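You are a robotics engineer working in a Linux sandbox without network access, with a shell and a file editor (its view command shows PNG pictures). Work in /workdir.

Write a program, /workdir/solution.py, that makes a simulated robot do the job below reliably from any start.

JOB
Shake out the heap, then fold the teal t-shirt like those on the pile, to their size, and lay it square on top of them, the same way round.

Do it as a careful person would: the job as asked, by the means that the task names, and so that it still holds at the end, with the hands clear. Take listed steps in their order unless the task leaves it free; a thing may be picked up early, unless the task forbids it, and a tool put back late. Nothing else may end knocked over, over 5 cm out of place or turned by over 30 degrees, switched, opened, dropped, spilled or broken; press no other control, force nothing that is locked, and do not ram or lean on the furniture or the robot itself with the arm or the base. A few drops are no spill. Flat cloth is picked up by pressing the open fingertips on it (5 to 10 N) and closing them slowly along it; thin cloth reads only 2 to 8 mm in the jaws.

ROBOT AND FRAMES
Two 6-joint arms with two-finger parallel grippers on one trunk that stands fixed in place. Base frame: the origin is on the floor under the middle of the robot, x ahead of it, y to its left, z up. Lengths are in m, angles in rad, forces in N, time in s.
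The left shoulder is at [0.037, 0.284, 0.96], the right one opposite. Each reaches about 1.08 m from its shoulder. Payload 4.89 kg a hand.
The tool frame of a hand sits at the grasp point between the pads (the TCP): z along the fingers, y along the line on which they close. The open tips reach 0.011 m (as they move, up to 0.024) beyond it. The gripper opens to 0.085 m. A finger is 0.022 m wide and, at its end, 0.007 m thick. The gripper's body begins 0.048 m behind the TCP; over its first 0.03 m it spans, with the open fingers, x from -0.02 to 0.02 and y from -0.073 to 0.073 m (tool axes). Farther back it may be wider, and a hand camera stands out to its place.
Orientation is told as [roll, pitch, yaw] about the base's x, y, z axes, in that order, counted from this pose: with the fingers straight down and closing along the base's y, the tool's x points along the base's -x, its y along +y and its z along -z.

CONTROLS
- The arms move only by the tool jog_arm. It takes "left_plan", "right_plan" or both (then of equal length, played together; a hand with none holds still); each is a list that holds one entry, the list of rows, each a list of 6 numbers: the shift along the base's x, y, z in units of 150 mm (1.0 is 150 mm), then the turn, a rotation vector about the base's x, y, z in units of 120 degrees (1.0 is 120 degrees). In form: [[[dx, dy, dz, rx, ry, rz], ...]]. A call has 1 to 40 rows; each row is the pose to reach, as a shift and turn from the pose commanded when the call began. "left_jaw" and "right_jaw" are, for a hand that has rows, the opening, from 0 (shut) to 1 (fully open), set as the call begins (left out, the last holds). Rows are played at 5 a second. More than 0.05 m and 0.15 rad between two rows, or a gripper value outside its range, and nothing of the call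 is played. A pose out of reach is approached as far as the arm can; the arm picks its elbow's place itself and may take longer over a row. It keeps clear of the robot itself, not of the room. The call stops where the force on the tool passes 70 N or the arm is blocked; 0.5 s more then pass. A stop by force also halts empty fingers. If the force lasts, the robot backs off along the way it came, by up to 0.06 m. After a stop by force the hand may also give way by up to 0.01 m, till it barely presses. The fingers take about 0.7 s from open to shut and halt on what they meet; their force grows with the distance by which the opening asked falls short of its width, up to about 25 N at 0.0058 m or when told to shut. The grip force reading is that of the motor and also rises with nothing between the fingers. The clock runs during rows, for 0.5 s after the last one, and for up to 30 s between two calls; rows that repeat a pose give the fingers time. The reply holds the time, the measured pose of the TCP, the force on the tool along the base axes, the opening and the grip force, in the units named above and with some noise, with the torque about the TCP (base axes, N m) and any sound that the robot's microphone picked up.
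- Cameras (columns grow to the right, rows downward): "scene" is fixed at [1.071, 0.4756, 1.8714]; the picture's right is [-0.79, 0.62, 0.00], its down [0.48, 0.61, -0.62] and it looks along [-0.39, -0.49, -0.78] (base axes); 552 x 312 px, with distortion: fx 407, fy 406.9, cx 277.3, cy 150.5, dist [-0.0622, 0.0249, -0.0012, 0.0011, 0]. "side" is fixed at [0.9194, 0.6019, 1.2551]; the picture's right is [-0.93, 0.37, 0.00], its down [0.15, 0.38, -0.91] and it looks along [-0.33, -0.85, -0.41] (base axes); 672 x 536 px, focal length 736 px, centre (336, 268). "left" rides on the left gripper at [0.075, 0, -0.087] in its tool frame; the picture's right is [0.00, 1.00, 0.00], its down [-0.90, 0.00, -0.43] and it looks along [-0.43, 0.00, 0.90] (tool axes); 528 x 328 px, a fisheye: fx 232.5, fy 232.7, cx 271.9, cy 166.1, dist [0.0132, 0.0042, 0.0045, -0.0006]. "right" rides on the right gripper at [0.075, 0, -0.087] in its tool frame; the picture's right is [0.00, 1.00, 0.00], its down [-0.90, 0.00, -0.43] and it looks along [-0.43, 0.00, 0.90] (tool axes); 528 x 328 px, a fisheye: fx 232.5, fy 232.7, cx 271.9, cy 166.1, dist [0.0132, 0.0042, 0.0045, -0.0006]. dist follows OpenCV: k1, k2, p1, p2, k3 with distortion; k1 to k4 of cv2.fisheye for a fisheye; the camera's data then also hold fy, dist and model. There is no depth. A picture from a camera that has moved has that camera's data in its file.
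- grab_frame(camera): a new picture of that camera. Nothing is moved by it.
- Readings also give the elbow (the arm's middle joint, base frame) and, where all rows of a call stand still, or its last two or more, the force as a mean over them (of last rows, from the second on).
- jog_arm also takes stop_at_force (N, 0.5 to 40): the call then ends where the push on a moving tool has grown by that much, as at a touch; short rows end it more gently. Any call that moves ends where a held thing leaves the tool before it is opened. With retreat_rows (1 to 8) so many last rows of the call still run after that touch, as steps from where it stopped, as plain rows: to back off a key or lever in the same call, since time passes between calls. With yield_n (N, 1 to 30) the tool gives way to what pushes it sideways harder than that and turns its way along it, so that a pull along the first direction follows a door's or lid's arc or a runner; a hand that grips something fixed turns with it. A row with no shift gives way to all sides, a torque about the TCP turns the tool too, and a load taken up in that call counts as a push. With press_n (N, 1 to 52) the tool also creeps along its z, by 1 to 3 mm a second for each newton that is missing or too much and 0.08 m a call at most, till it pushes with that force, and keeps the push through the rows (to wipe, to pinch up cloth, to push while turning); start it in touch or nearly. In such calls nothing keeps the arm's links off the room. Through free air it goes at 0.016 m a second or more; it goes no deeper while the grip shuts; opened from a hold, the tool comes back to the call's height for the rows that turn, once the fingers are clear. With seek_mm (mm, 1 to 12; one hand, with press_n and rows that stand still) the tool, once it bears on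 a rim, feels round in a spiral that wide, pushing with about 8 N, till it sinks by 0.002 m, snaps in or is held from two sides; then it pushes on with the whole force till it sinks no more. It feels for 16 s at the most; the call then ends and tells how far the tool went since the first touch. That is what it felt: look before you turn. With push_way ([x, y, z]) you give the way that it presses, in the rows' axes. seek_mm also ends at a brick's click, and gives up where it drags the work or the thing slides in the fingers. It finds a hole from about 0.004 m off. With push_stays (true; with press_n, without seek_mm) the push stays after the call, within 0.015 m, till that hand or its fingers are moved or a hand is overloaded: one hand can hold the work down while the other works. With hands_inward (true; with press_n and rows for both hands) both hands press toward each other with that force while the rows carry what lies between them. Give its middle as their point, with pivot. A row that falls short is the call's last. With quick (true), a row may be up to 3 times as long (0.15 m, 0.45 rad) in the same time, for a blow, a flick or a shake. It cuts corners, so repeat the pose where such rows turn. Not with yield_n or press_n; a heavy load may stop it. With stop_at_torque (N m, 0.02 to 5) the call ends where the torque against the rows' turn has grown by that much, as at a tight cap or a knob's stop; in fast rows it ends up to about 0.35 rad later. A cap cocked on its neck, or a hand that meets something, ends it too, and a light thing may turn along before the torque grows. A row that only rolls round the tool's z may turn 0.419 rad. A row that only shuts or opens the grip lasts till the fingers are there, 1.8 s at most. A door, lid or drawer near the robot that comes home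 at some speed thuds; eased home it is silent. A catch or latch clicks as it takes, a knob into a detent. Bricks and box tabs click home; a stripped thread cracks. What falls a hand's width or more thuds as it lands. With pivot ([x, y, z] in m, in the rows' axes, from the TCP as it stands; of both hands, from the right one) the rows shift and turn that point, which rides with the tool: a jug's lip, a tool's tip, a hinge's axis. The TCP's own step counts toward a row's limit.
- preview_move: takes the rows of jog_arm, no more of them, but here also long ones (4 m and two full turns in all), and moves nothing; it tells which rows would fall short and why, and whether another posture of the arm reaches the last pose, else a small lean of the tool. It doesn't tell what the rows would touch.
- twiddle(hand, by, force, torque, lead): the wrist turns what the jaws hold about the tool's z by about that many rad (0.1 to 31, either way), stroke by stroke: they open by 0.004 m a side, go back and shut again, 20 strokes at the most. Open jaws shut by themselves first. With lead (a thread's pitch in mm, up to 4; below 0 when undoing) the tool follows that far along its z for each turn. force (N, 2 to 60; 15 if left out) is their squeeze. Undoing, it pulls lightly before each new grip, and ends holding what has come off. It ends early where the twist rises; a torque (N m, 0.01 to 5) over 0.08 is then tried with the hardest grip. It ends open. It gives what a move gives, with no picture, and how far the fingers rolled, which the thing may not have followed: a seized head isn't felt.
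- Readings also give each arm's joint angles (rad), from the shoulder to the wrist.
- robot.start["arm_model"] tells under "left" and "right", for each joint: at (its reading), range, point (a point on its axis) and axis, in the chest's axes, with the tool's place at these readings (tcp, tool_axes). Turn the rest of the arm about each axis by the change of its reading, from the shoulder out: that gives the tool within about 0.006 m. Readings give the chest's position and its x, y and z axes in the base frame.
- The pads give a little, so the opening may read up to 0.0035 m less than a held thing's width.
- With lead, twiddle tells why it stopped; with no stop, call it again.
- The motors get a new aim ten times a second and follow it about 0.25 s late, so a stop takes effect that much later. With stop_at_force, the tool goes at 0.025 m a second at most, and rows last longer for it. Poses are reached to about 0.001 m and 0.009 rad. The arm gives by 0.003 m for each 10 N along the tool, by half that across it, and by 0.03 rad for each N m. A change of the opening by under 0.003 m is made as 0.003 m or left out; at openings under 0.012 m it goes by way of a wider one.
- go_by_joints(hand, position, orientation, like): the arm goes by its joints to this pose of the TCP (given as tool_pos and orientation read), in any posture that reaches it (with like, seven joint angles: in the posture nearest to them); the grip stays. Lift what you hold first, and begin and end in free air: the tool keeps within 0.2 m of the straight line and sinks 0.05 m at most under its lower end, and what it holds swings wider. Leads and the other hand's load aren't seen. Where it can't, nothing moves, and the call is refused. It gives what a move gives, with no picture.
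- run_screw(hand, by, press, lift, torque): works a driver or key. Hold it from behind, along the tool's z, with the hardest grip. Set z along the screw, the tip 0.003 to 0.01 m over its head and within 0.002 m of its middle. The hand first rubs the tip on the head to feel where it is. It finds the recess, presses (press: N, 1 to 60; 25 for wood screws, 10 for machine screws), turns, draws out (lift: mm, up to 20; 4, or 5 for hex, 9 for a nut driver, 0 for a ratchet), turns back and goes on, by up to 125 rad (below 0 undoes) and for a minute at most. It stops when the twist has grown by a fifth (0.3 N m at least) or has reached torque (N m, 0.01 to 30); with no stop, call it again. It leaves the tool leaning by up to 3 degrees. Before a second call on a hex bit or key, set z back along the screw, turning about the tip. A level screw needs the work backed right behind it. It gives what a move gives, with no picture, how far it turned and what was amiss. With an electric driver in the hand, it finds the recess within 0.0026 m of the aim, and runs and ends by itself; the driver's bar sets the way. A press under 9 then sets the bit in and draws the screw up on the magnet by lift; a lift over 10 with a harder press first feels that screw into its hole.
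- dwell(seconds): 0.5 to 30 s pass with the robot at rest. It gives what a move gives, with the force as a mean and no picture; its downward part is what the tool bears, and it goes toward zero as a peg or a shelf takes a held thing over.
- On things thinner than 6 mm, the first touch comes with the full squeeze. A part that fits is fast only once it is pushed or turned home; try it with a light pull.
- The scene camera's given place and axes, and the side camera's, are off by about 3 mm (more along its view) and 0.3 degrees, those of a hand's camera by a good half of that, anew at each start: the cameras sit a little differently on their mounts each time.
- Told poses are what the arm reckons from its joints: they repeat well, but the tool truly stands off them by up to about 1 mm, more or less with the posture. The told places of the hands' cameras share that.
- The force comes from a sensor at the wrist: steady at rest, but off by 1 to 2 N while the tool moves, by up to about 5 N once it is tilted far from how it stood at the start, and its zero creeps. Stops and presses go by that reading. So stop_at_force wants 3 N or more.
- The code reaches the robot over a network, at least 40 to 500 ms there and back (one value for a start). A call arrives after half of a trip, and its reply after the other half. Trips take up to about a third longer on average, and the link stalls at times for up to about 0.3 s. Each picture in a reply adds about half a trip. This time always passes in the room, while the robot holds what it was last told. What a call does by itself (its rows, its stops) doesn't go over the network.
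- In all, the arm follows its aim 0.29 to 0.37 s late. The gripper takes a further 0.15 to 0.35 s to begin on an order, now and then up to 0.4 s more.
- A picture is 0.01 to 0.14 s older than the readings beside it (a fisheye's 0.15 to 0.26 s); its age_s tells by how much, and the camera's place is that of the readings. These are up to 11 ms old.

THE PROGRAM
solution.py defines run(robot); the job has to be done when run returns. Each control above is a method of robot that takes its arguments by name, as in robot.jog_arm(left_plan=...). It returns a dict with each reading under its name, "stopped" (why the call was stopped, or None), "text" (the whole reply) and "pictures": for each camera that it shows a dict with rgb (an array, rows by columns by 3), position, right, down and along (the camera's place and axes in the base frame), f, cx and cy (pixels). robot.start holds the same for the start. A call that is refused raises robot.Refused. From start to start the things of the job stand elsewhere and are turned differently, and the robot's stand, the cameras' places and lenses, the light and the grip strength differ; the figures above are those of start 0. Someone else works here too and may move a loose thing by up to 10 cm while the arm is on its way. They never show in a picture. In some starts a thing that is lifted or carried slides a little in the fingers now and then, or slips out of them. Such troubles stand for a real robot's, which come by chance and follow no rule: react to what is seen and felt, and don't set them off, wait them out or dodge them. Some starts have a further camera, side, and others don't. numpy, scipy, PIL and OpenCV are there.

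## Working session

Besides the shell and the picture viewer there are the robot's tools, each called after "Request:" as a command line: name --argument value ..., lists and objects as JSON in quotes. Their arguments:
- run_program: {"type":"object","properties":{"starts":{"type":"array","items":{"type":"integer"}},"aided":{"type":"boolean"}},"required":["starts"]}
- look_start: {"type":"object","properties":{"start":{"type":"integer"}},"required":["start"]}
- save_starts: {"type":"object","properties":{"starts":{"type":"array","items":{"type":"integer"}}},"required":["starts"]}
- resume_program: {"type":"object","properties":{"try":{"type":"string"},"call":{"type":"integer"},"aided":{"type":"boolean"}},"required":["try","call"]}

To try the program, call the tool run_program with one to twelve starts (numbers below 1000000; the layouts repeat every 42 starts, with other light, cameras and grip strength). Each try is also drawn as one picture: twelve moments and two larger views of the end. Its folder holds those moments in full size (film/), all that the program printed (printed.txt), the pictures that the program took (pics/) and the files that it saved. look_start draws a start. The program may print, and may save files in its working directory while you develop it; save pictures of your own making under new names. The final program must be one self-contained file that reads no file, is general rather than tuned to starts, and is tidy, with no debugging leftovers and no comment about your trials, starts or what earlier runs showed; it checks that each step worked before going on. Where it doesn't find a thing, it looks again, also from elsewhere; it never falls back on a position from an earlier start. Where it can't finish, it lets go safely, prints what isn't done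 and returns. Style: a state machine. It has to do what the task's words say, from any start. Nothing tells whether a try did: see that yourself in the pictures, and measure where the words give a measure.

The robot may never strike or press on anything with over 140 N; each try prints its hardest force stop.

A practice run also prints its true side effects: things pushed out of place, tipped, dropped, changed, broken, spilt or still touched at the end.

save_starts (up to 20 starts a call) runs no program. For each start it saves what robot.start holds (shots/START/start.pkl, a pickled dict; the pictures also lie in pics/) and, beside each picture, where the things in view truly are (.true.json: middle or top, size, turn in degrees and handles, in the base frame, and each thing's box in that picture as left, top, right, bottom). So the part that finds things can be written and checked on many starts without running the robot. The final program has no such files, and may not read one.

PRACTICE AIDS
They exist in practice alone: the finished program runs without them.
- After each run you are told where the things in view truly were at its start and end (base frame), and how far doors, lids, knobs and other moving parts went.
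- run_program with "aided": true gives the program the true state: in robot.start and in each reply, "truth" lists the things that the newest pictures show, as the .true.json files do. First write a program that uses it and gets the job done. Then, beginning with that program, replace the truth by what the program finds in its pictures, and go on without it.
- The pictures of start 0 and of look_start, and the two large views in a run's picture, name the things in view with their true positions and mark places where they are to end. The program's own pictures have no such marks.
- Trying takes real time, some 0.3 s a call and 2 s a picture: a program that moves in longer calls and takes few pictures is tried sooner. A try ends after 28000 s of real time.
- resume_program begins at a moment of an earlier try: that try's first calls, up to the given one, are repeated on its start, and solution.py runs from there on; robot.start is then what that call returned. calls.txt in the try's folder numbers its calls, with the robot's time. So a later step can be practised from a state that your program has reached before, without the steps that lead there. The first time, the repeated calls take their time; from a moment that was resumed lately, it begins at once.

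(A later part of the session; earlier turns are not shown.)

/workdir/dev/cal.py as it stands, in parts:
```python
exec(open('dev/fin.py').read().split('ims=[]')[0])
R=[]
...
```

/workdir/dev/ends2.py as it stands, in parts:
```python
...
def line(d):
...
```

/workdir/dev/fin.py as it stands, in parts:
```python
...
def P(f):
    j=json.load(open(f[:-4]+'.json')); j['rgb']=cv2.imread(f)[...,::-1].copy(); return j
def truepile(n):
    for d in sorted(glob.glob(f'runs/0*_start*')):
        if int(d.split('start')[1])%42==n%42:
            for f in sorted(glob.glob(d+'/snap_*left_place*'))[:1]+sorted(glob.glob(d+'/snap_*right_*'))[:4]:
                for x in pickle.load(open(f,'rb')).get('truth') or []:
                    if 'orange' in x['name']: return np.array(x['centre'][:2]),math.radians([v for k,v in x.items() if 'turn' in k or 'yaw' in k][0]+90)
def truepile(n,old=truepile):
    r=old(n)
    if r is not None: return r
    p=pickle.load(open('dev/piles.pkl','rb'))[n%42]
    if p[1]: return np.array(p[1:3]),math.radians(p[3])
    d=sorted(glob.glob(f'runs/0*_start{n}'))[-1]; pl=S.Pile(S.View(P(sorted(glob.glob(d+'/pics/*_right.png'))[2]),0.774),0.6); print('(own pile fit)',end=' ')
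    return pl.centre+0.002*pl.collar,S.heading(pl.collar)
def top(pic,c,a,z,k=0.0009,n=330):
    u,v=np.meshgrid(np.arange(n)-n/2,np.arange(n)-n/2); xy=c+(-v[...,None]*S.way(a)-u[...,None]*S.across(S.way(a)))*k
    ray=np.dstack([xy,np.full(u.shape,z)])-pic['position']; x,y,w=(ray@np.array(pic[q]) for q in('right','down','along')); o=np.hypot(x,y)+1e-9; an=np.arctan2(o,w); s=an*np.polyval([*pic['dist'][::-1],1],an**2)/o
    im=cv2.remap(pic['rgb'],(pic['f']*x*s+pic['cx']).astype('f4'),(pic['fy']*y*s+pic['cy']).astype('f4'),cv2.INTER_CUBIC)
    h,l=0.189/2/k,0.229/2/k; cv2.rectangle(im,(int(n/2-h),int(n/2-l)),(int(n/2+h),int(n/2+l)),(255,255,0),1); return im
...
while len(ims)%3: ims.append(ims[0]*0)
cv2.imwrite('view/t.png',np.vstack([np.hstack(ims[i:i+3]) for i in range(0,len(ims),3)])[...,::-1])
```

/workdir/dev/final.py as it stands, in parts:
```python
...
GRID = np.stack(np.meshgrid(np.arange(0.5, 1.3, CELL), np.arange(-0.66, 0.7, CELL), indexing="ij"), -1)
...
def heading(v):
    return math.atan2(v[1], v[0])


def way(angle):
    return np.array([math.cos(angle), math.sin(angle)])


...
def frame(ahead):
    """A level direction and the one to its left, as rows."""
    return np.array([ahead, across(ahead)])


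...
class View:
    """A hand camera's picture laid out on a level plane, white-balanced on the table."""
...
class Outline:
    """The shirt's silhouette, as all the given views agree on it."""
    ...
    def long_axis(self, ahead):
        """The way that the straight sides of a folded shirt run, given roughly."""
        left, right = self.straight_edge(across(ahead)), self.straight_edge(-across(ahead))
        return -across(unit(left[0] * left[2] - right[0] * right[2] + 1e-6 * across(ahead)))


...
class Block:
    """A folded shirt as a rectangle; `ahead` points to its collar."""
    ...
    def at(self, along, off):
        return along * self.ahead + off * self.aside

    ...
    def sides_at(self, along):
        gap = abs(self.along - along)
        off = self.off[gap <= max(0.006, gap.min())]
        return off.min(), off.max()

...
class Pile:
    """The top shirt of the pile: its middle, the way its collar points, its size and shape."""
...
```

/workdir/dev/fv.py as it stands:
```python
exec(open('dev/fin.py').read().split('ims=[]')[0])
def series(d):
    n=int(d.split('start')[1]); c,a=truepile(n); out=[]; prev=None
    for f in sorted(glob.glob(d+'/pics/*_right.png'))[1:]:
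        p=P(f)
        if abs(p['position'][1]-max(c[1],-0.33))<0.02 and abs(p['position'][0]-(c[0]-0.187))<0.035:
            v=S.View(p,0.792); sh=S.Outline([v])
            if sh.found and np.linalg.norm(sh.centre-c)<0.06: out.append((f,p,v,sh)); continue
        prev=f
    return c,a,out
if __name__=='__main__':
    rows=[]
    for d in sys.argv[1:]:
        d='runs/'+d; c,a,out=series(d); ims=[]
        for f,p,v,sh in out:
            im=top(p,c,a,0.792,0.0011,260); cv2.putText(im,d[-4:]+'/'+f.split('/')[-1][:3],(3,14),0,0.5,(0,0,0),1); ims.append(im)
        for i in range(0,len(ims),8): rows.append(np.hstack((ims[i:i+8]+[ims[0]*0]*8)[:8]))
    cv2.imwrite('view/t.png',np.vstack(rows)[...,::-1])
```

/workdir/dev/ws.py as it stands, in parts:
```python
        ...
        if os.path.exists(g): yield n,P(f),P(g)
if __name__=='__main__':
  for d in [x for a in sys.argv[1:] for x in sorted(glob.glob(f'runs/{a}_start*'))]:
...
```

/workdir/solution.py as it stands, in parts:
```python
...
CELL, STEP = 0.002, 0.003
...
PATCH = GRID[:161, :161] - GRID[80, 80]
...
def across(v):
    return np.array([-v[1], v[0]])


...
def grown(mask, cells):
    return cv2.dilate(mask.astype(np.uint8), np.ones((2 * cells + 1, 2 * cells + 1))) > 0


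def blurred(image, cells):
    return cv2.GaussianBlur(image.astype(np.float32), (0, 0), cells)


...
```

View /workdir/view/end019.png

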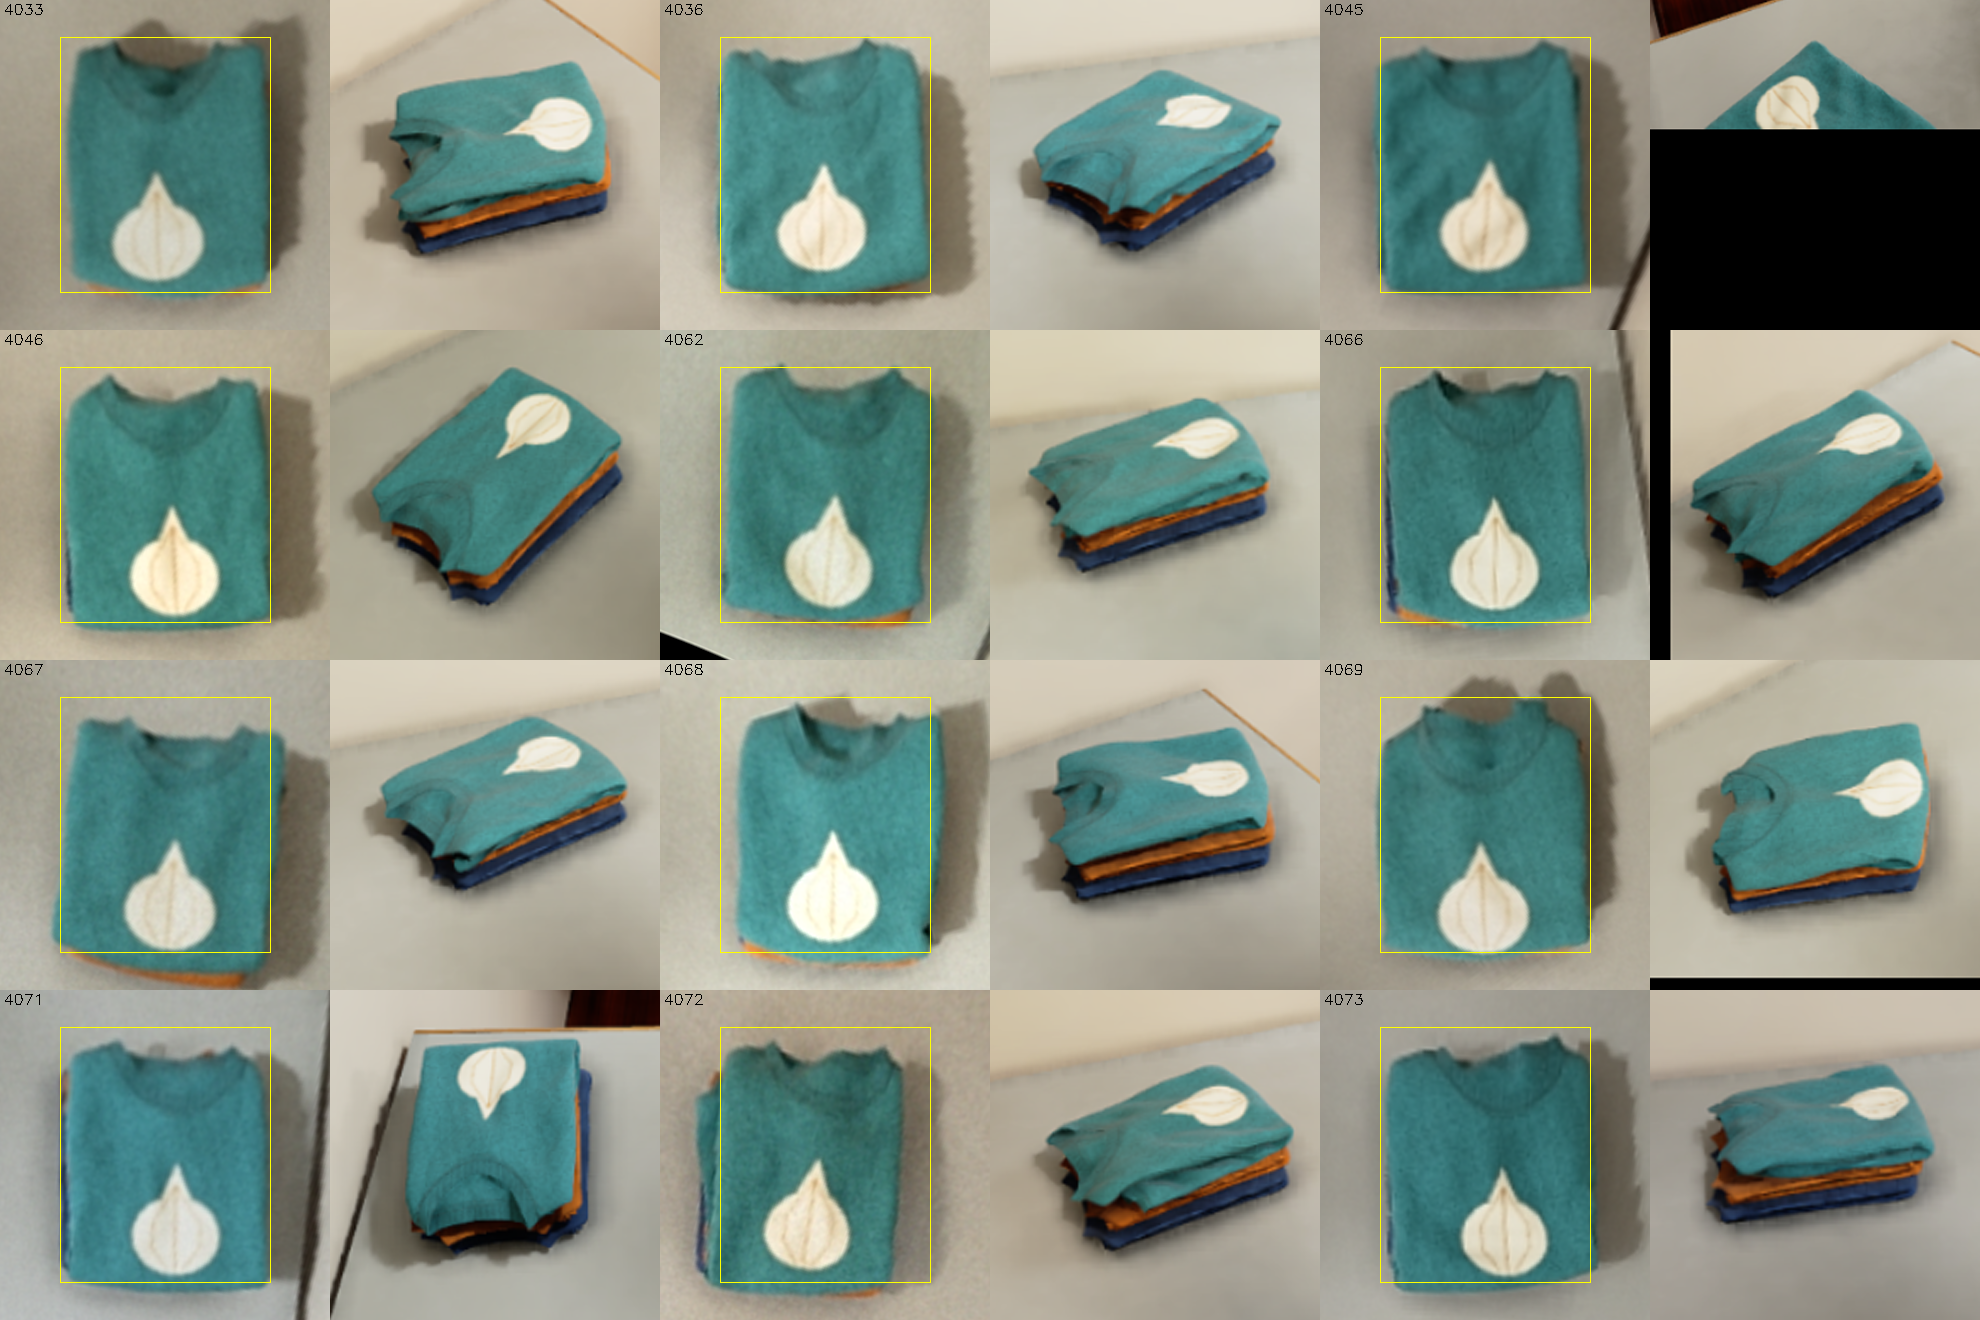

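```bash
cd /workdir && cat dev/fin.py | head -30; cat > dev/fv2.py <<'EOF'
exec(open('dev/fin.py').read().split('ims=[]')[0])
rows=[]
for d in sys.argv[1:]:
    d='runs/'+d; n=int(d.split('start')[1]); c,a=truepile(n); ims=[]
    for f in sorted(glob.glob(d+'/pics/*_right.png'))[1:]:
        p=P(f)
        if abs(p['position'][1]-max(c[1],-0.33))<0.05 and abs(p['position'][0]-(c[0]-0.187))<0.06:
            v=S.View(p,0.792); sh=S.Outline([v])
            on=sh.found and np.linalg.norm(sh.centre-c)<0.06
            im=top(p,c,a,0.792 if on else 0.775,0.0011,280); cv2.putText(im,d[-4:]+'/'+f.split('/')[-1][:3],(3,14),0,0.5,(0,0,0),1); ims.append(im)
    ims=ims[-7:]
    rows.append(np.hstack((ims+[ims[0]*0]*7)[:7]))
cv2.imwrite('view/t.png',np.vstack(rows)[...,::-1])
EOF
python3 dev/fv2.py 019_start4072 019_start4067 019_start4068 2>&1 | tail
```

```text
import sys,glob,json,cv2,numpy as np,math,pickle,re
sys.path.insert(0,'/workdir'); import solution as S
def P(f):
    j=json.load(open(f[:-4]+'.json')); j['rgb']=cv2.imread(f)[...,::-1].copy(); return j
def truepile(n):
    for d in sorted(glob.glob(f'runs/0*_start*')):
        if int(d.split('start')[1])%42==n%42:
            for f in sorted(glob.glob(d+'/snap_*left_place*'))[:1]+sorted(glob.glob(d+'/snap_*right_*'))[:4]:
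                for x in pickle.load(open(f,'rb')).get('truth') or []:
                    if 'orange' in x['name']: return np.array(x['centre'][:2]),math.radians([v for k,v in x.items() if 'turn' in k or 'yaw' in k][0]+90)
def truepile(n,old=truepile):
    r=old(n)
    if r is not None: return r
    p=pickle.load(open('dev/piles.pkl','rb'))[n%42]
    if p[1]: return np.array(p[1:3]),math.radians(p[3])
    d=sorted(glob.glob(f'runs/0*_start{n}'))[-1]; pl=S.Pile(S.View(P(sorted(glob.glob(d+'/pics/*_right.png'))[2]),0.774),0.6); print('(own pile fit)',end=' ')
    return pl.centre+0.002*pl.collar,S.heading(pl.collar)
def top(pic,c,a,z,k=0.0009,n=330):
    u,v=np.meshgrid(np.arange(n)-n/2,np.arange(n)-n/2); xy=c+(-v[...,None]*S.way(a)-u[...,None]*S.across(S.way(a)))*k
    ray=np.dstack([xy,np.full(u.shape,z)])-pic['position']; x,y,w=(ray@np.array(pic[q]) for q in('right','down','along')); o=np.hypot(x,y)+1e-9; an=np.arctan2(o,w); s=an*np.polyval([*pic['dist'][::-1],1],an**2)/o
    im=cv2.remap(pic['rgb'],(pic['f']*x*s+pic['cx']).astype('f4'),(pic['fy']*y*s+pic['cy']).astype('f4'),cv2.INTER_CUBIC)
    h,l=0.189/2/k,0.229/2/k; cv2.rectangle(im,(int(n/2-h),int(n/2-l)),(int(n/2+h),int(n/2+l)),(255,255,0),1); return im
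ims=[]
for d in sorted(glob.glob(f'runs/{sys.argv[1]}_start*'),key=lambda s:(len(s),s)):
    n=int(d.split('start')[1]); c,a=truepile(n); pic=P(sorted(glob.glob(d+'/pics/*_right.png'))[-1]); im=top(pic,c,a,0.792)
    sh=S.Outline([S.View(pic,0.792)])
    if sh.found:
        o=(sh.cells-c)@S.frame(S.way(a)).T; e=(np.percentile(o,[0.05,99.95],axis=0)*[[-1],[1]]-[0.1145,0.0945]); b=S.Block(sh,sh.long_axis(S.way(a)))
        print(n,'edges back,right,front,left mm',np.round(e.ravel()*1000).astype(int),'size diff',round((b.length-0.229)*1000),round((b.width-0.189)*1000),'yaw',round(math.degrees(S.swing(S.way(a),b.ahead)),1),'bulge',round(b.bulge*1000))
    cv2.putText(im,str(n),(3,14),0,0.5,(0,0,0),1)
```

View /workdir/view/t.png

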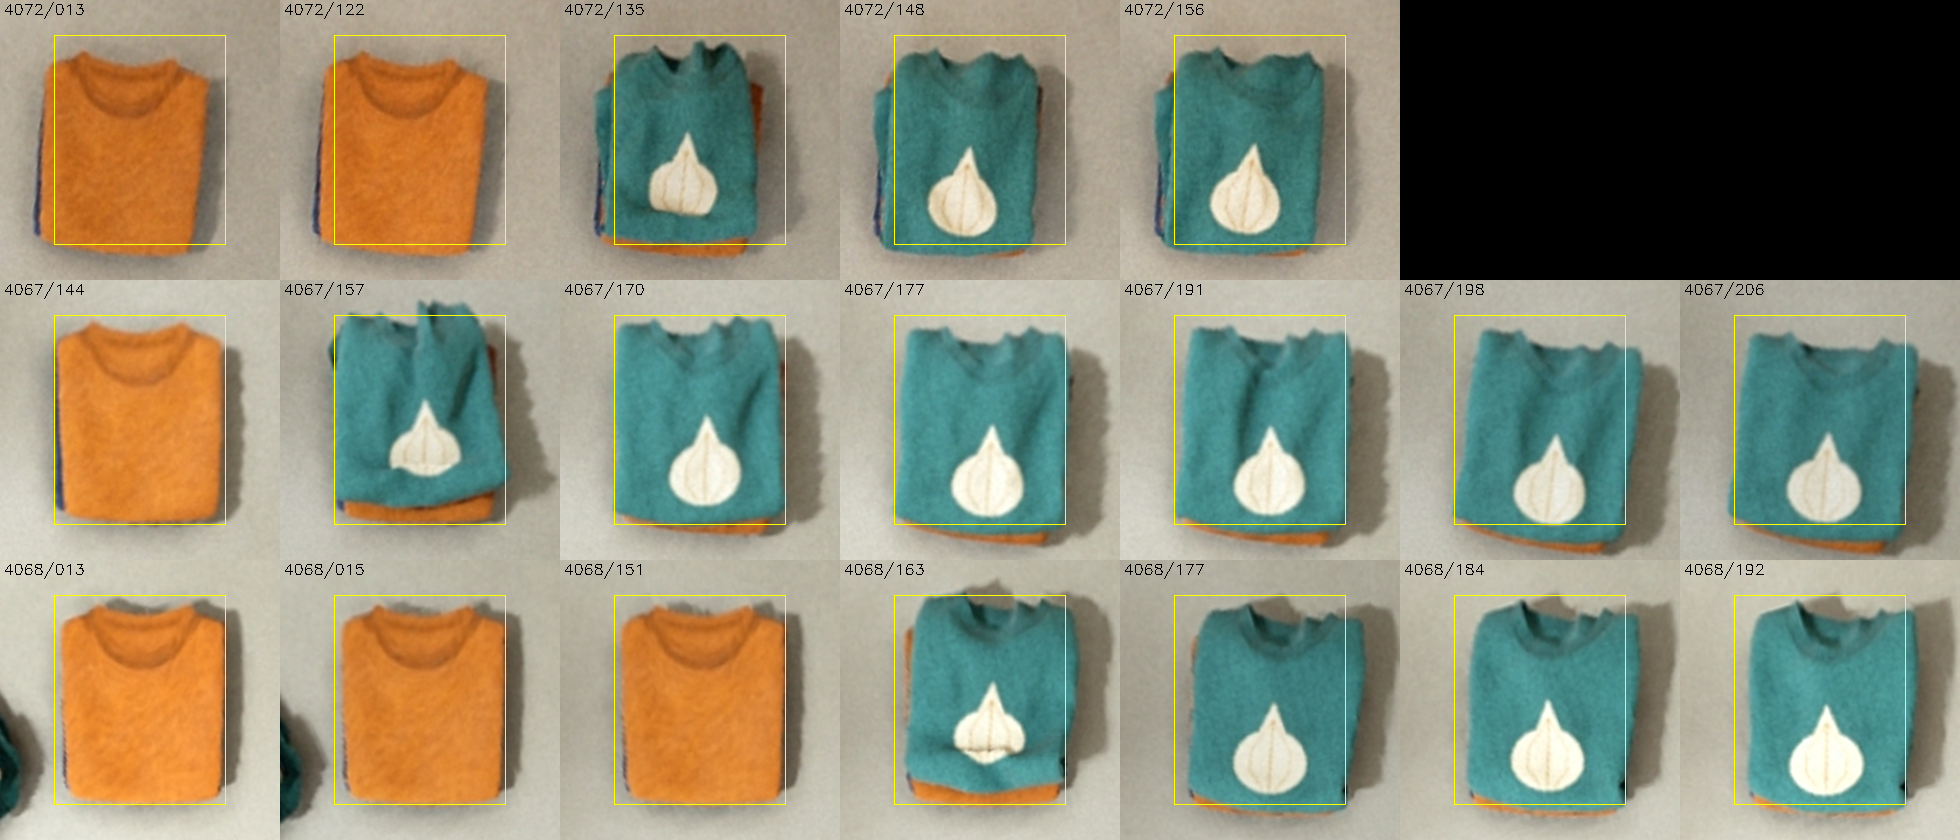

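```bash
cd /workdir && cat > dev/z.py <<'EOF'
exec(open('dev/fin.py').read().split('ims=[]')[0])
d='runs/019_start4072'; fs=sorted(glob.glob(d+'/pics/*_right.png'))
pl=S.Pile(S.View(P(d+'/pics/122_right.png'),0.774),0.6); c,a=pl.centre+0.002*pl.collar,S.heading(pl.collar)
pic=P(fs[-1]); A=top(P(d+'/pics/122_right.png'),c,a,0.775,0.0005,600); B=top(pic,c,a,0.792,0.0005,600)
for x in range(0,600,20): cv2.line(B,(x,590),(x,600),(255,0,0),1)
sh=S.Outline([S.View(pic,0.792)]); o=(sh.cells-c)@S.frame(S.way(a)).T
print('edges',np.round((np.percentile(o,[0.05,99.95],axis=0)*[[-1],[1]]-[0.1145,0.0945]).ravel()*1000))
cv2.imwrite('view/t.png',np.hstack([A,B])[...,::-1])
EOF
python3 dev/z.py; for n in 4062 4071; do echo == $n; cat runs/019_start$n/printed.txt | head -3; done; sed -n 1,45p runs/019_start4062/calls.txt | cut -c1-150
```

```text
edges [ 2. -6. -7.  4.]
== 4062
Setback in string_out: the shirt left the fingers.
Done: the shirt is folded to 0.223 x 0.180 m on a pile of 0.222 x 0.187 m, within 0.004 m of its edges.
== 4071
Setback in spread: a pinch closed on nothing.
Done: the shirt is folded to 0.221 x 0.184 m on a pile of 0.220 x 0.185 m, within 0.009 m of its edges.
1 2.7 s jog_arm
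2 2.8 s grab_frame
3 2.9 s grab_frame
4 5.6 s jog_arm
5 8.7 s jog_arm
6 11.8 s jog_arm
7 14.9 s jog_arm
8 18.0 s jog_arm
9 19.1 s jog_arm
10 21.2 s jog_arm
11 21.3 s grab_frame
12 22.9 s jog_arm
13 22.9 s grab_frame
14 25.7 s jog_arm
15 28.8 s jog_arm
16 31.9 s jog_arm
17 33.0 s jog_arm
18 36.3 s jog_arm
19 36.4 s grab_frame
20 36.5 s grab_frame
21 39.6 s jog_arm
22 41.5 s jog_arm
23 44.0 s jog_arm
24 47.8 s jog_arm
25 50.5 s jog_arm
26 56.6 s jog_arm
27 56.6 s grab_frame
28 58.2 s jog_arm
29 61.4 s jog_arm
30 62.6 s jog_arm
31 64.3 s jog_arm
32 68.4 s jog_arm
33 71.0 s jog_arm
34 77.2 s jog_arm
35 77.3 s grab_frame
36 80.3 s jog_arm
37 81.6 s jog_arm
38 83.1 s jog_arm
39 86.2 s jog_arm
40 89.0 s jog_arm
41 89.9 s jog_arm
42 92.2 s jog_arm
43 96.3 s jog_arm
44 98.4 s jog_arm
45 101.8 s jog_arm
```

View /workdir/view/t.png

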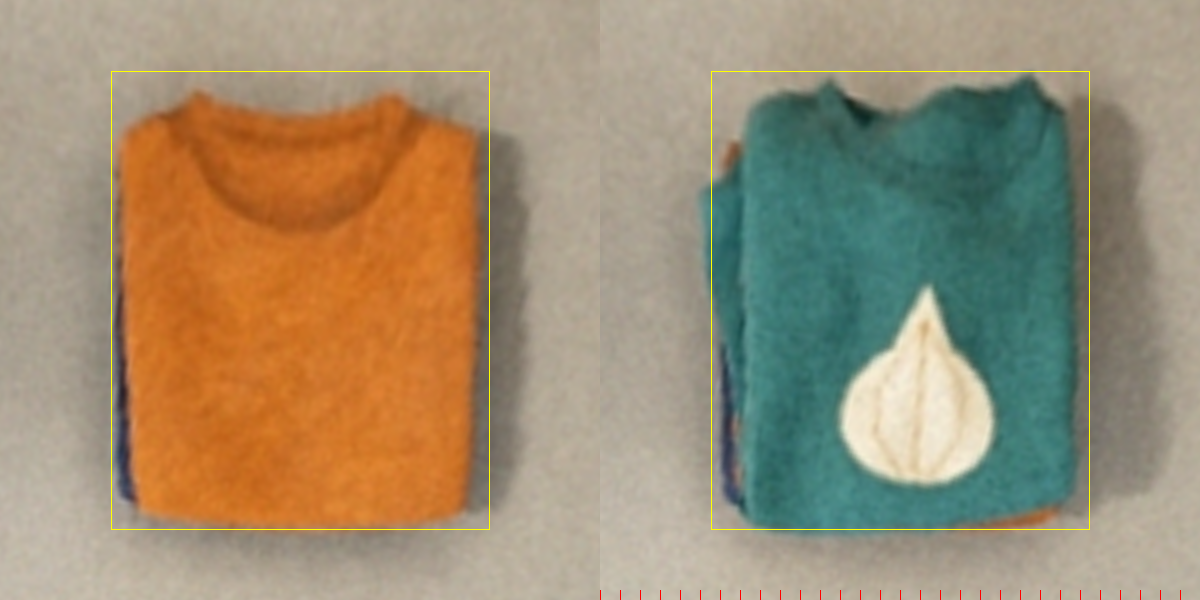

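View /workdir/runs/019_start4062/film.png

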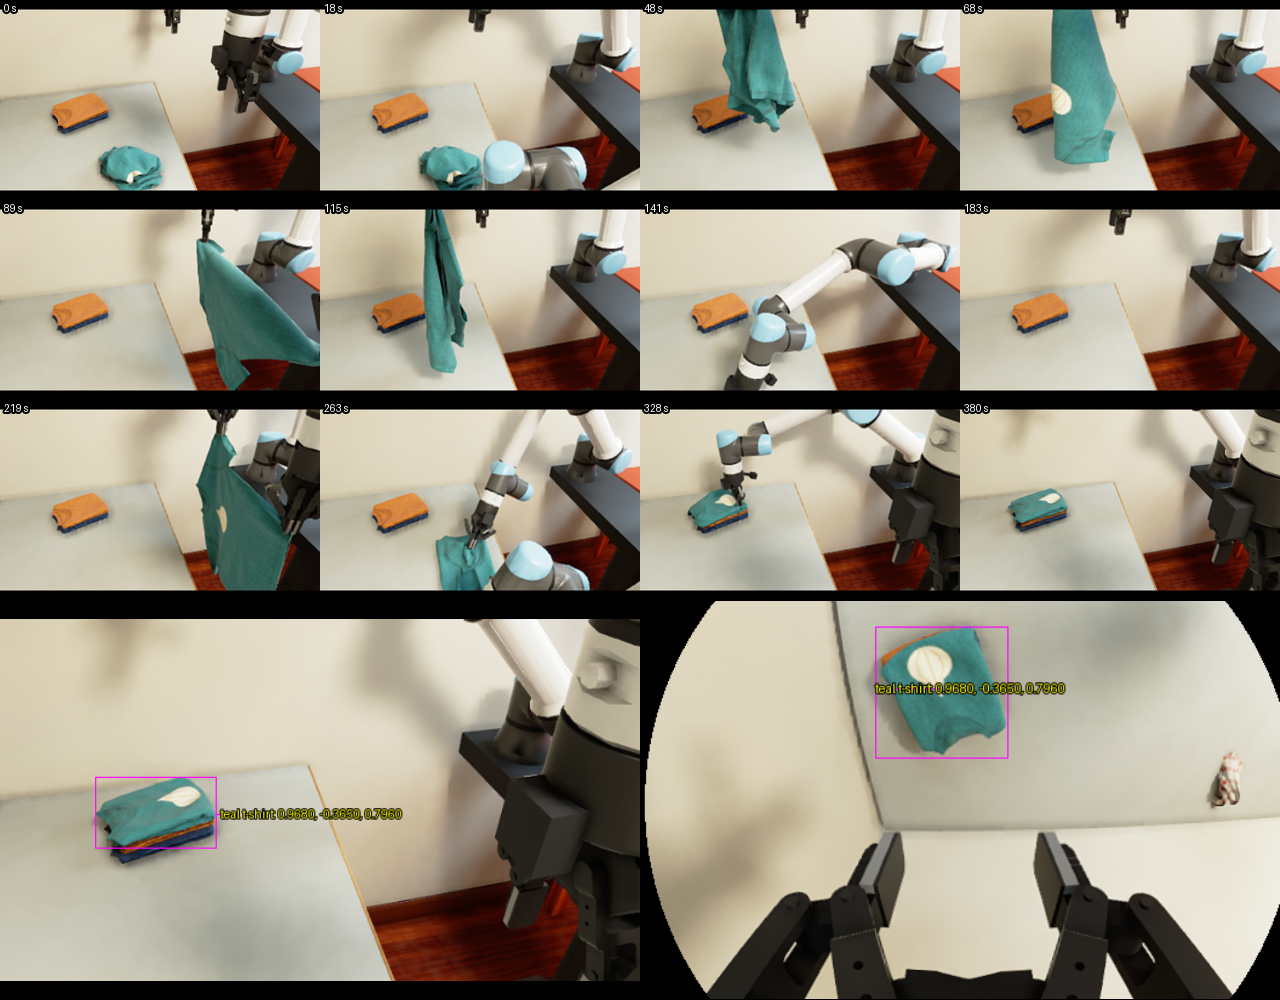

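```bash
cd /workdir && grep -n "^class \|^def " solution.py | sed -n 14,60p; sed -n '/^class Block/,/^class Pile/p' solution.py
```

```text
122:class Arm:
188:class Rig:
281:def largest(mask):
287:def grown(mask, cells):
291:def blurred(image, cells):
295:def area(mask):
299:def sampled(mask, offsets):
305:class View:
335:def table_edge(views):
343:class Outline:
410:class Flank:
445:class Block:
475:class Pile:
529:class Laid:
593:class Job:
1167:def run(robot):
class Block:
    """A folded shirt as a rectangle; `ahead` points to its collar."""

    def __init__(self, outline, ahead):
        self.ahead, self.aside = ahead, across(ahead)
        self.along, self.off = outline.cells @ self.ahead, outline.cells @ self.aside
        self.back, self.front = np.percentile(self.along, [0.3, 99.97])
        self.length = self.front - self.back
        self.sides = np.array([self.sides_at(along) for along in np.linspace(self.back + 0.03, self.front - 0.04, 9)])
        self.right, self.left = np.median(self.sides, axis=0)
        self.width, self.middle = self.left - self.right, (self.left + self.right) / 2
        self.bulge = max(self.off.max() - self.left, self.right - self.off.min())

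    def at(self, along, off):
        return along * self.ahead + off * self.aside

    def side_at(self, along, side):
        """Offset of the left (1) or right (-1) edge."""
        return self.sides_at(along)[side > 0]

    def sides_at(self, along):
        gap = abs(self.along - along)
        off = self.off[gap <= max(0.006, gap.min())]
        return off.min(), off.max()

    def back_at(self, off):
        gap = abs(self.off - off)
        return self.along[gap <= max(0.006, gap.min())].min()


class Pile:
```

```bash
cd /workdir && sed -n '/^class View/,/^class Flank/p' solution.py | head -150; cat dev/em.py
```

```text
class View:
    """A hand camera's picture laid out on a level plane, white-balanced on the table."""

    def __init__(self, picture, height):
        ray = np.dstack([GRID, np.full(GRID.shape[:2], height)]) - picture["position"]
        x, y, z = (ray @ np.array(picture[axis]) for axis in ("right", "down", "along"))
        off = np.hypot(x, y) + 1e-9
        angle = np.arctan2(off, z)
        scale = angle * np.polyval([*picture["dist"][::-1], 1], angle ** 2) / off
        u, v = picture["f"] * x * scale + picture["cx"], picture["fy"] * y * scale + picture["cy"]
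        rows, columns = picture["rgb"].shape[:2]
        self.seen = (angle < 1.05) & (u > 1) & (u < columns - 2) & (v > 1) & (v < rows - 2)
        self.clear = self.seen & (y < 0.1 * z) & (angle < 0.85)     # away from the fingers and the rim
        rgb = cv2.remap(blurred(picture["rgb"], 0.7), u.astype(np.float32), v.astype(np.float32), cv2.INTER_LINEAR)
        near = rgb[self.clear]
        pale = near[np.ptp(near, axis=1) < 0.3 * near.max(1)]
        self.rgb = rgb / np.maximum(np.median(pale if len(pale) > 100 else near, axis=0), 1)
        self.tint = self.rgb / (self.rgb.sum(-1, keepdims=True) + 0.05)
        r, g, b = np.moveaxis(self.rgb, -1, 0)
        self.teal = self.seen & ((g - r) > 0.11 * (g + r + 0.1)) & (g > 0.75 * b) & (g > 0.08)
        self.coloured = self.seen & (np.ptp(self.rgb, axis=-1) > 0.27 * (self.rgb.max(-1) + 0.1))

    def tinted(self, tint):
        return np.linalg.norm(self.tint - tint, axis=-1) < 0.5 * np.linalg.norm(tint - 1 / 3)

    def others(self, edge):
        """What lies on the table in another colour than the shirt's."""
        return self.coloured & ~grown(self.teal, 2) & (GRID[..., 0] > edge + 0.005)


def table_edge(views):
    """How far ahead the table begins: where its plain top ends toward the robot."""
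    marks = sum((v.seen & ~v.teal & (v.coloured | (v.rgb.max(-1) < 0.45))).sum(1) for v in views)
    seen = sum((v.seen & ~v.teal).sum(1) for v in views)
    off = np.flatnonzero((marks > 0.45 * seen) & (seen > 50) & (GRID[:, 0, 0] < 0.75))
    return GRID[off[-1], 0, 0] if len(off) else None


class Outline:
    """The shirt's silhouette, as all the given views agree on it."""

    def __init__(self, views):
        teal = np.any([v.teal for v in views], 0) & ~np.any([v.clear & ~v.teal for v in views], 0)
        body = largest(teal)
        # The emblem belongs to the shirt also where it reaches the rim.
        bay = largest(~grown(~binary_fill_holes(grown(body, 10)), 10) & ~body)
        self.mask = binary_fill_holes(body | bay if area(bay) > 0.003 else body)
        self.area = area(self.mask)
        self.found = self.area > 0.008
        if not self.found:
            return
        self.cells = GRID[self.mask]
        self.centre = self.cells.mean(0)
        self.emblem = self.mask & ~teal & np.any([v.clear & (v.rgb[..., 0] > 0.6) for v in views], 0)
        rims = cv2.findContours(self.mask.astype(np.uint8), cv2.RETR_EXTERNAL, cv2.CHAIN_APPROX_NONE)[0]
        rim = max(rims, key=len)[:, 0]
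        rim = gaussian_filter1d(GRID[rim[:, 1], rim[:, 0]], 1.3, axis=0, mode="wrap")
        if cv2.contourArea(rim.astype(np.float32), True) < 0:
            rim = rim[::-1]
        self.points, self.normals = spaced(np.vstack([rim, rim[:1]]), STEP)
        before, after = self.points - np.roll(self.points, 7, 0), np.roll(self.points, -7, 0) - self.points
        self.bend = swing(before, after)
        self.outward = np.array([unit(unit(a) - unit(b)) for a, b in zip(before, after)])
        self.corners, self.notches = (np.flatnonzero((bend >= maximum_filter1d(bend, 13, mode="wrap")) & (bend > 0.5))
                                      for bend in (self.bend, -self.bend))

    def distances(self, place):
        return np.linalg.norm(self.points - place, axis=1)

    def tip(self, origin, allowed):
        """The allowed point of the outline farthest from a place, and the way it points."""
        point = self.points[np.argmax(np.where(allowed, self.distances(origin) + 0.012 * self.bend, -1))]
        return point, unit(point - self.cells[np.linalg.norm(self.cells - point, axis=1) < 0.04].mean(0))

    def stretch(self, start, end, sense):
        """Length of the outline between two of its points, going round in one sense."""
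        return (sense * (end - start)) % len(self.points) * STEP

    def flanks(self):
        """The flanks that the outline shows, the truest first, one for each armpit."""
        best = []
        for armpit in self.notches:
            fits = [Flank(self, tip, armpit, hem, sense) for sense in (1, -1)
                    for tip in self.corners if 0.06 < self.stretch(tip, armpit, sense) < 0.19
                    for hem in self.corners if 0.1 < self.stretch(armpit, hem, sense) < 0.4]
            best += sorted(fits, key=lambda flank: flank.misfit)[:1]
        return sorted(best, key=lambda flank: flank.misfit)

    def straight_edge(self, normal):
        """The long straight stretch of the outline facing a given way: its normal, offset and length."""
        facing = self.points[self.normals @ normal > 0.85]
        if len(facing) < 10:
            return normal, (self.points @ normal).max(), 0.0
        normals = np.array([way(heading(normal) + a) for a in np.linspace(-0.3, 0.3, 61)])
        depth = normals @ facing.T
        support = np.exp(-0.5 * ((depth[:, :, None] - depth[:, None]) / 0.005) ** 2).sum(2)
        i, j = np.unravel_index(np.argmax(support), support.shape)
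        return normals[i], depth[i, j], STEP * (abs(depth[i] - depth[i, j]) < 0.01).sum()

    def long_axis(self, ahead):
        """The way that the straight sides of a folded shirt run, given roughly."""
        left, right = self.straight_edge(across(ahead)), self.straight_edge(-across(ahead))
        return -across(unit(left[0] * left[2] - right[0] * right[2] + 1e-6 * across(ahead)))


class Flank:
exec(open('dev/fv.py').read().split("if __name__")[0])
for d in [x for a in sys.argv[1:] for x in sorted(glob.glob(f'runs/{a}_start*'))]:
    c,a,out=series(d)
    if not out: continue
    r=[]
    for f,p,v,sh in (out[0],out[-1]):
        b=S.Block(sh,sh.long_axis(S.way(a))); e=S.GRID[sh.emblem].mean(0); r.append(round((e@b.aside-b.middle)*1000))
    print(d[5:].replace('start',''),r,end='; ')
```

```bash
cd /workdir && cat > dev/step.py <<'EOF'
exec(open('dev/fin.py').read().split('ims=[]')[0])
def ends():
    for r in ('016','017','018','019')+tuple(sys.argv[1:]):
        for d in sorted(glob.glob(f'runs/{r}_start*')):
            n=int(d.split('start')[1]); c,a=truepile(n); pic=P(sorted(glob.glob(d+'/pics/*_right.png'))[-1])
            v=S.View(pic,0.792); sh=S.Outline([v]); b=S.Block(sh,sh.long_axis(S.way(a)))
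            yield n,pic,v,sh,b
if __name__=='__main__':
    ims=[]
    for n,pic,v,sh,b in ends():
        e=S.GRID[sh.emblem].mean(0)@b.aside
        rows=np.array([b.sides_at(x) for x in np.arange(b.back+0.024,b.front-0.034,0.004)])
        lo,hi=rows[:,0].min(),rows[:,1].max()
        f1=e-(lo+hi)/2; f2=np.ptp(rows[:,1]-rows[:,0]); f3=max(hi-e,e-lo); f4=np.ptp(rows,axis=0).max()
        c=b.at((b.back+b.front)/2,b.middle)
        im=top(pic,c,S.heading(b.ahead),0.792,0.00105,250)
        cv2.putText(im,f'{n} e{f1*1e3:.0f} w{f2*1e3:.0f} r{f3*1e3:.0f} s{f4*1e3:.0f}',(3,12),0,0.45,(0,0,0),1); ims.append(im)
    ims+=[ims[0]*0]*(-len(ims)%8)
    cv2.imwrite('view/t.png',np.vstack([np.hstack(ims[i:i+8]) for i in range(0,len(ims),8)])[...,::-1])
EOF
python3 dev/step.py 2>&1 | tail -3
```

```text
(own pile fit) (own pile fit) 
```

View /workdir/view/t.png

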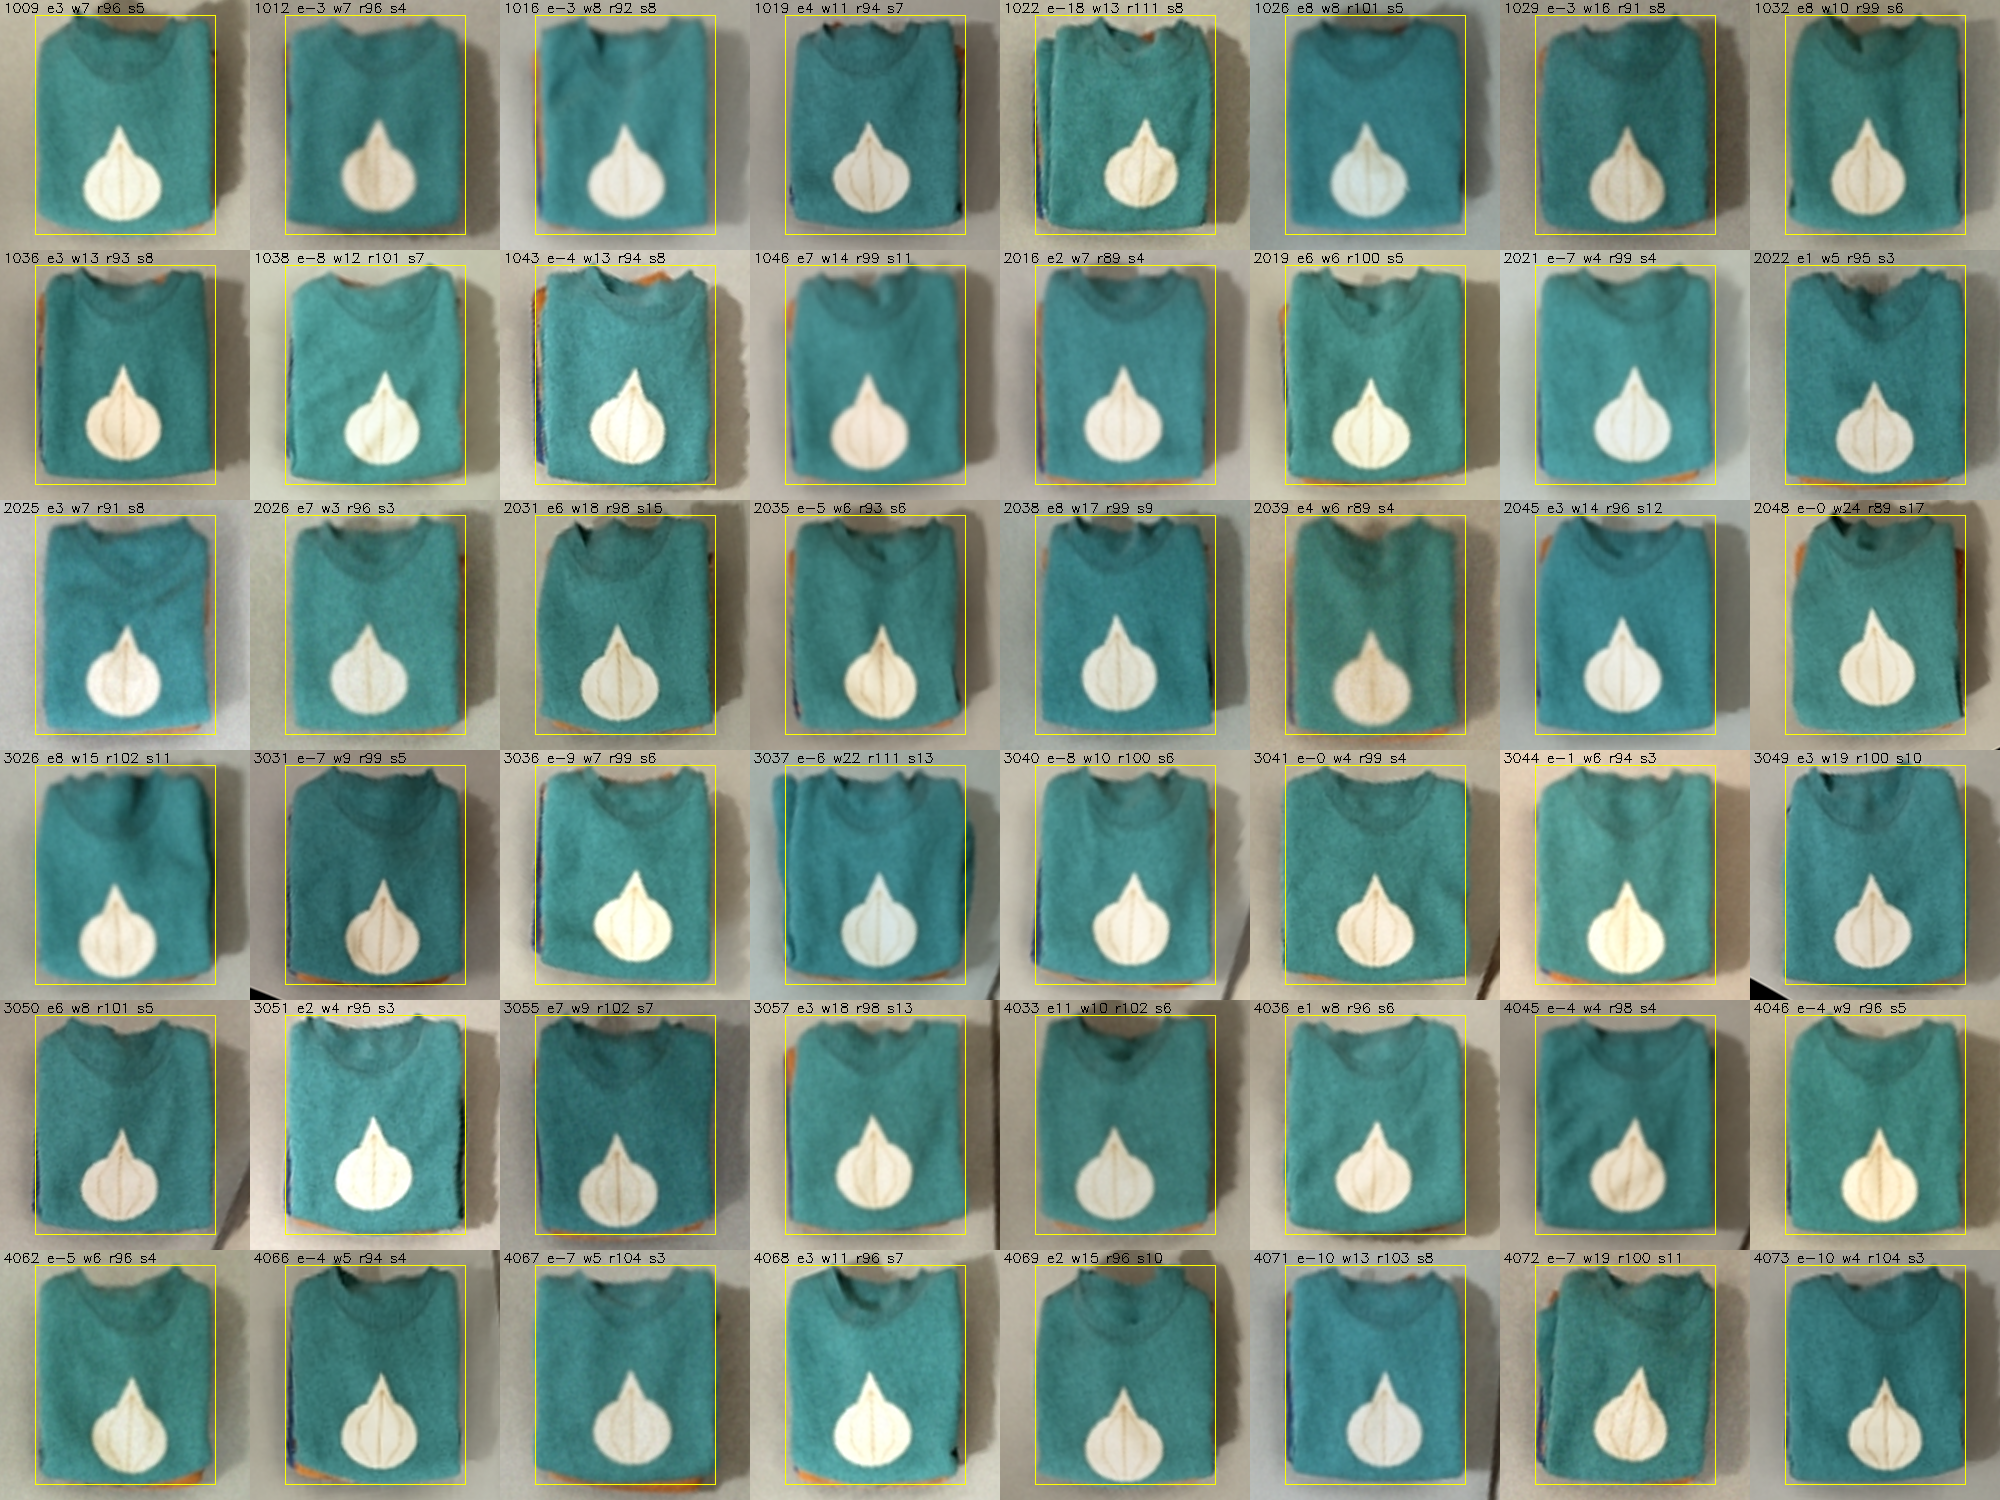

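```bash
cd /workdir && cat > dev/step2.py <<'EOF'
src=open('dev/step.py').read().split("if __name__")[0]; exec(src)
from solution import *
from scipy.ndimage import distance_transform_edt
ims=[];res=[]
for n,pic,v,sh,b in ends():
    plain=~grown(~(sh.mask&v.teal),2)&~grown(sh.emblem,4)
    light=np.log(v.rgb.sum(-1)+0.02)
    wide,fine=(blurred(light*plain,c)/(blurred(plain,c)+1e-6) for c in (5,1))
    shade=(np.maximum(wide-fine,0)*plain).astype(np.float32)
    depth=distance_transform_edt(sh.mask)*CELL
    along,off=GRID@b.ahead,abs(GRID@b.aside-b.middle)
    # mean along short lines running with the shirt
    k=PATCH[65:96,65:96]
    best=np.zeros_like(shade)
    for spin in (-0.12,0,0.12):
        a=way(heading(b.ahead)+spin)
        ker=np.exp(-0.5*(k@across(a)/0.0012)**2)*(abs(k@a)<0.025); ker/=ker.sum()
        best=np.maximum(best,cv2.filter2D(shade*(depth>0.012),-1,ker.astype(np.float32)))
    zone=(off>b.width/2-0.03)&(along>b.back+0.04)&(along<b.front-0.06)
    s=(best*zone).max(); res.append((round(float(s),3),n))
    c=b.at((b.back+b.front)/2,b.middle); u,w=np.meshgrid(np.arange(250)-125,np.arange(250)-125)
    xy=c+(-w[...,None]*b.ahead-u[...,None]*b.aside)*0.00105-GRID[0,0]
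    im=cv2.remap(shade,(xy[...,1]/CELL).astype('f4'),(xy[...,0]/CELL).astype('f4'),cv2.INTER_LINEAR)
    im=np.dstack([np.clip(im*1500,0,255).astype(np.uint8)]*3).copy(); cv2.putText(im,f'{n} {s:.3f}',(3,12),0,0.45,(255,255,0),1); ims.append(im)
print(sorted(res)[::-1])
ims+=[ims[0]*0]*(-len(ims)%8)
cv2.imwrite('view/t.png',np.vstack([np.hstack(ims[i:i+8]) for i in range(0,len(ims),8)])[...,::-1])
EOF
python3 dev/step2.py 2>&1 | tail -3
```

```text
(own pile fit) (own pile fit) [(0.107, 1022), (0.106, 4072), (0.102, 3037), (0.095, 4045), (0.077, 2019), (0.075, 4036), (0.075, 1046), (0.074, 1036), (0.068, 1016), (0.066, 1032), (0.065, 3050), (0.065, 2045), (0.064, 4073), (0.062, 3057), (0.062, 1043), (0.059, 1012), (0.057, 3049), (0.056, 3055), (0.054, 3040), (0.053, 4071), (0.053, 4062), (0.053, 3036), (0.052, 3051), (0.052, 3031), (0.05, 3026), (0.049, 3044), (0.046, 4068), (0.046, 2031), (0.046, 1019), (0.045, 1026), (0.043, 4066), (0.041, 1009), (0.04, 4067), (0.04, 2025), (0.039, 3041), (0.039, 1038), (0.038, 2026), (0.037, 4033), (0.037, 2035), (0.036, 4069), (0.035, 2016), (0.034, 1029), (0.028, 2048), (0.027, 4046), (0.024, 2038), (0.024, 2021), (0.022, 2039), (0.02, 2022)]
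```

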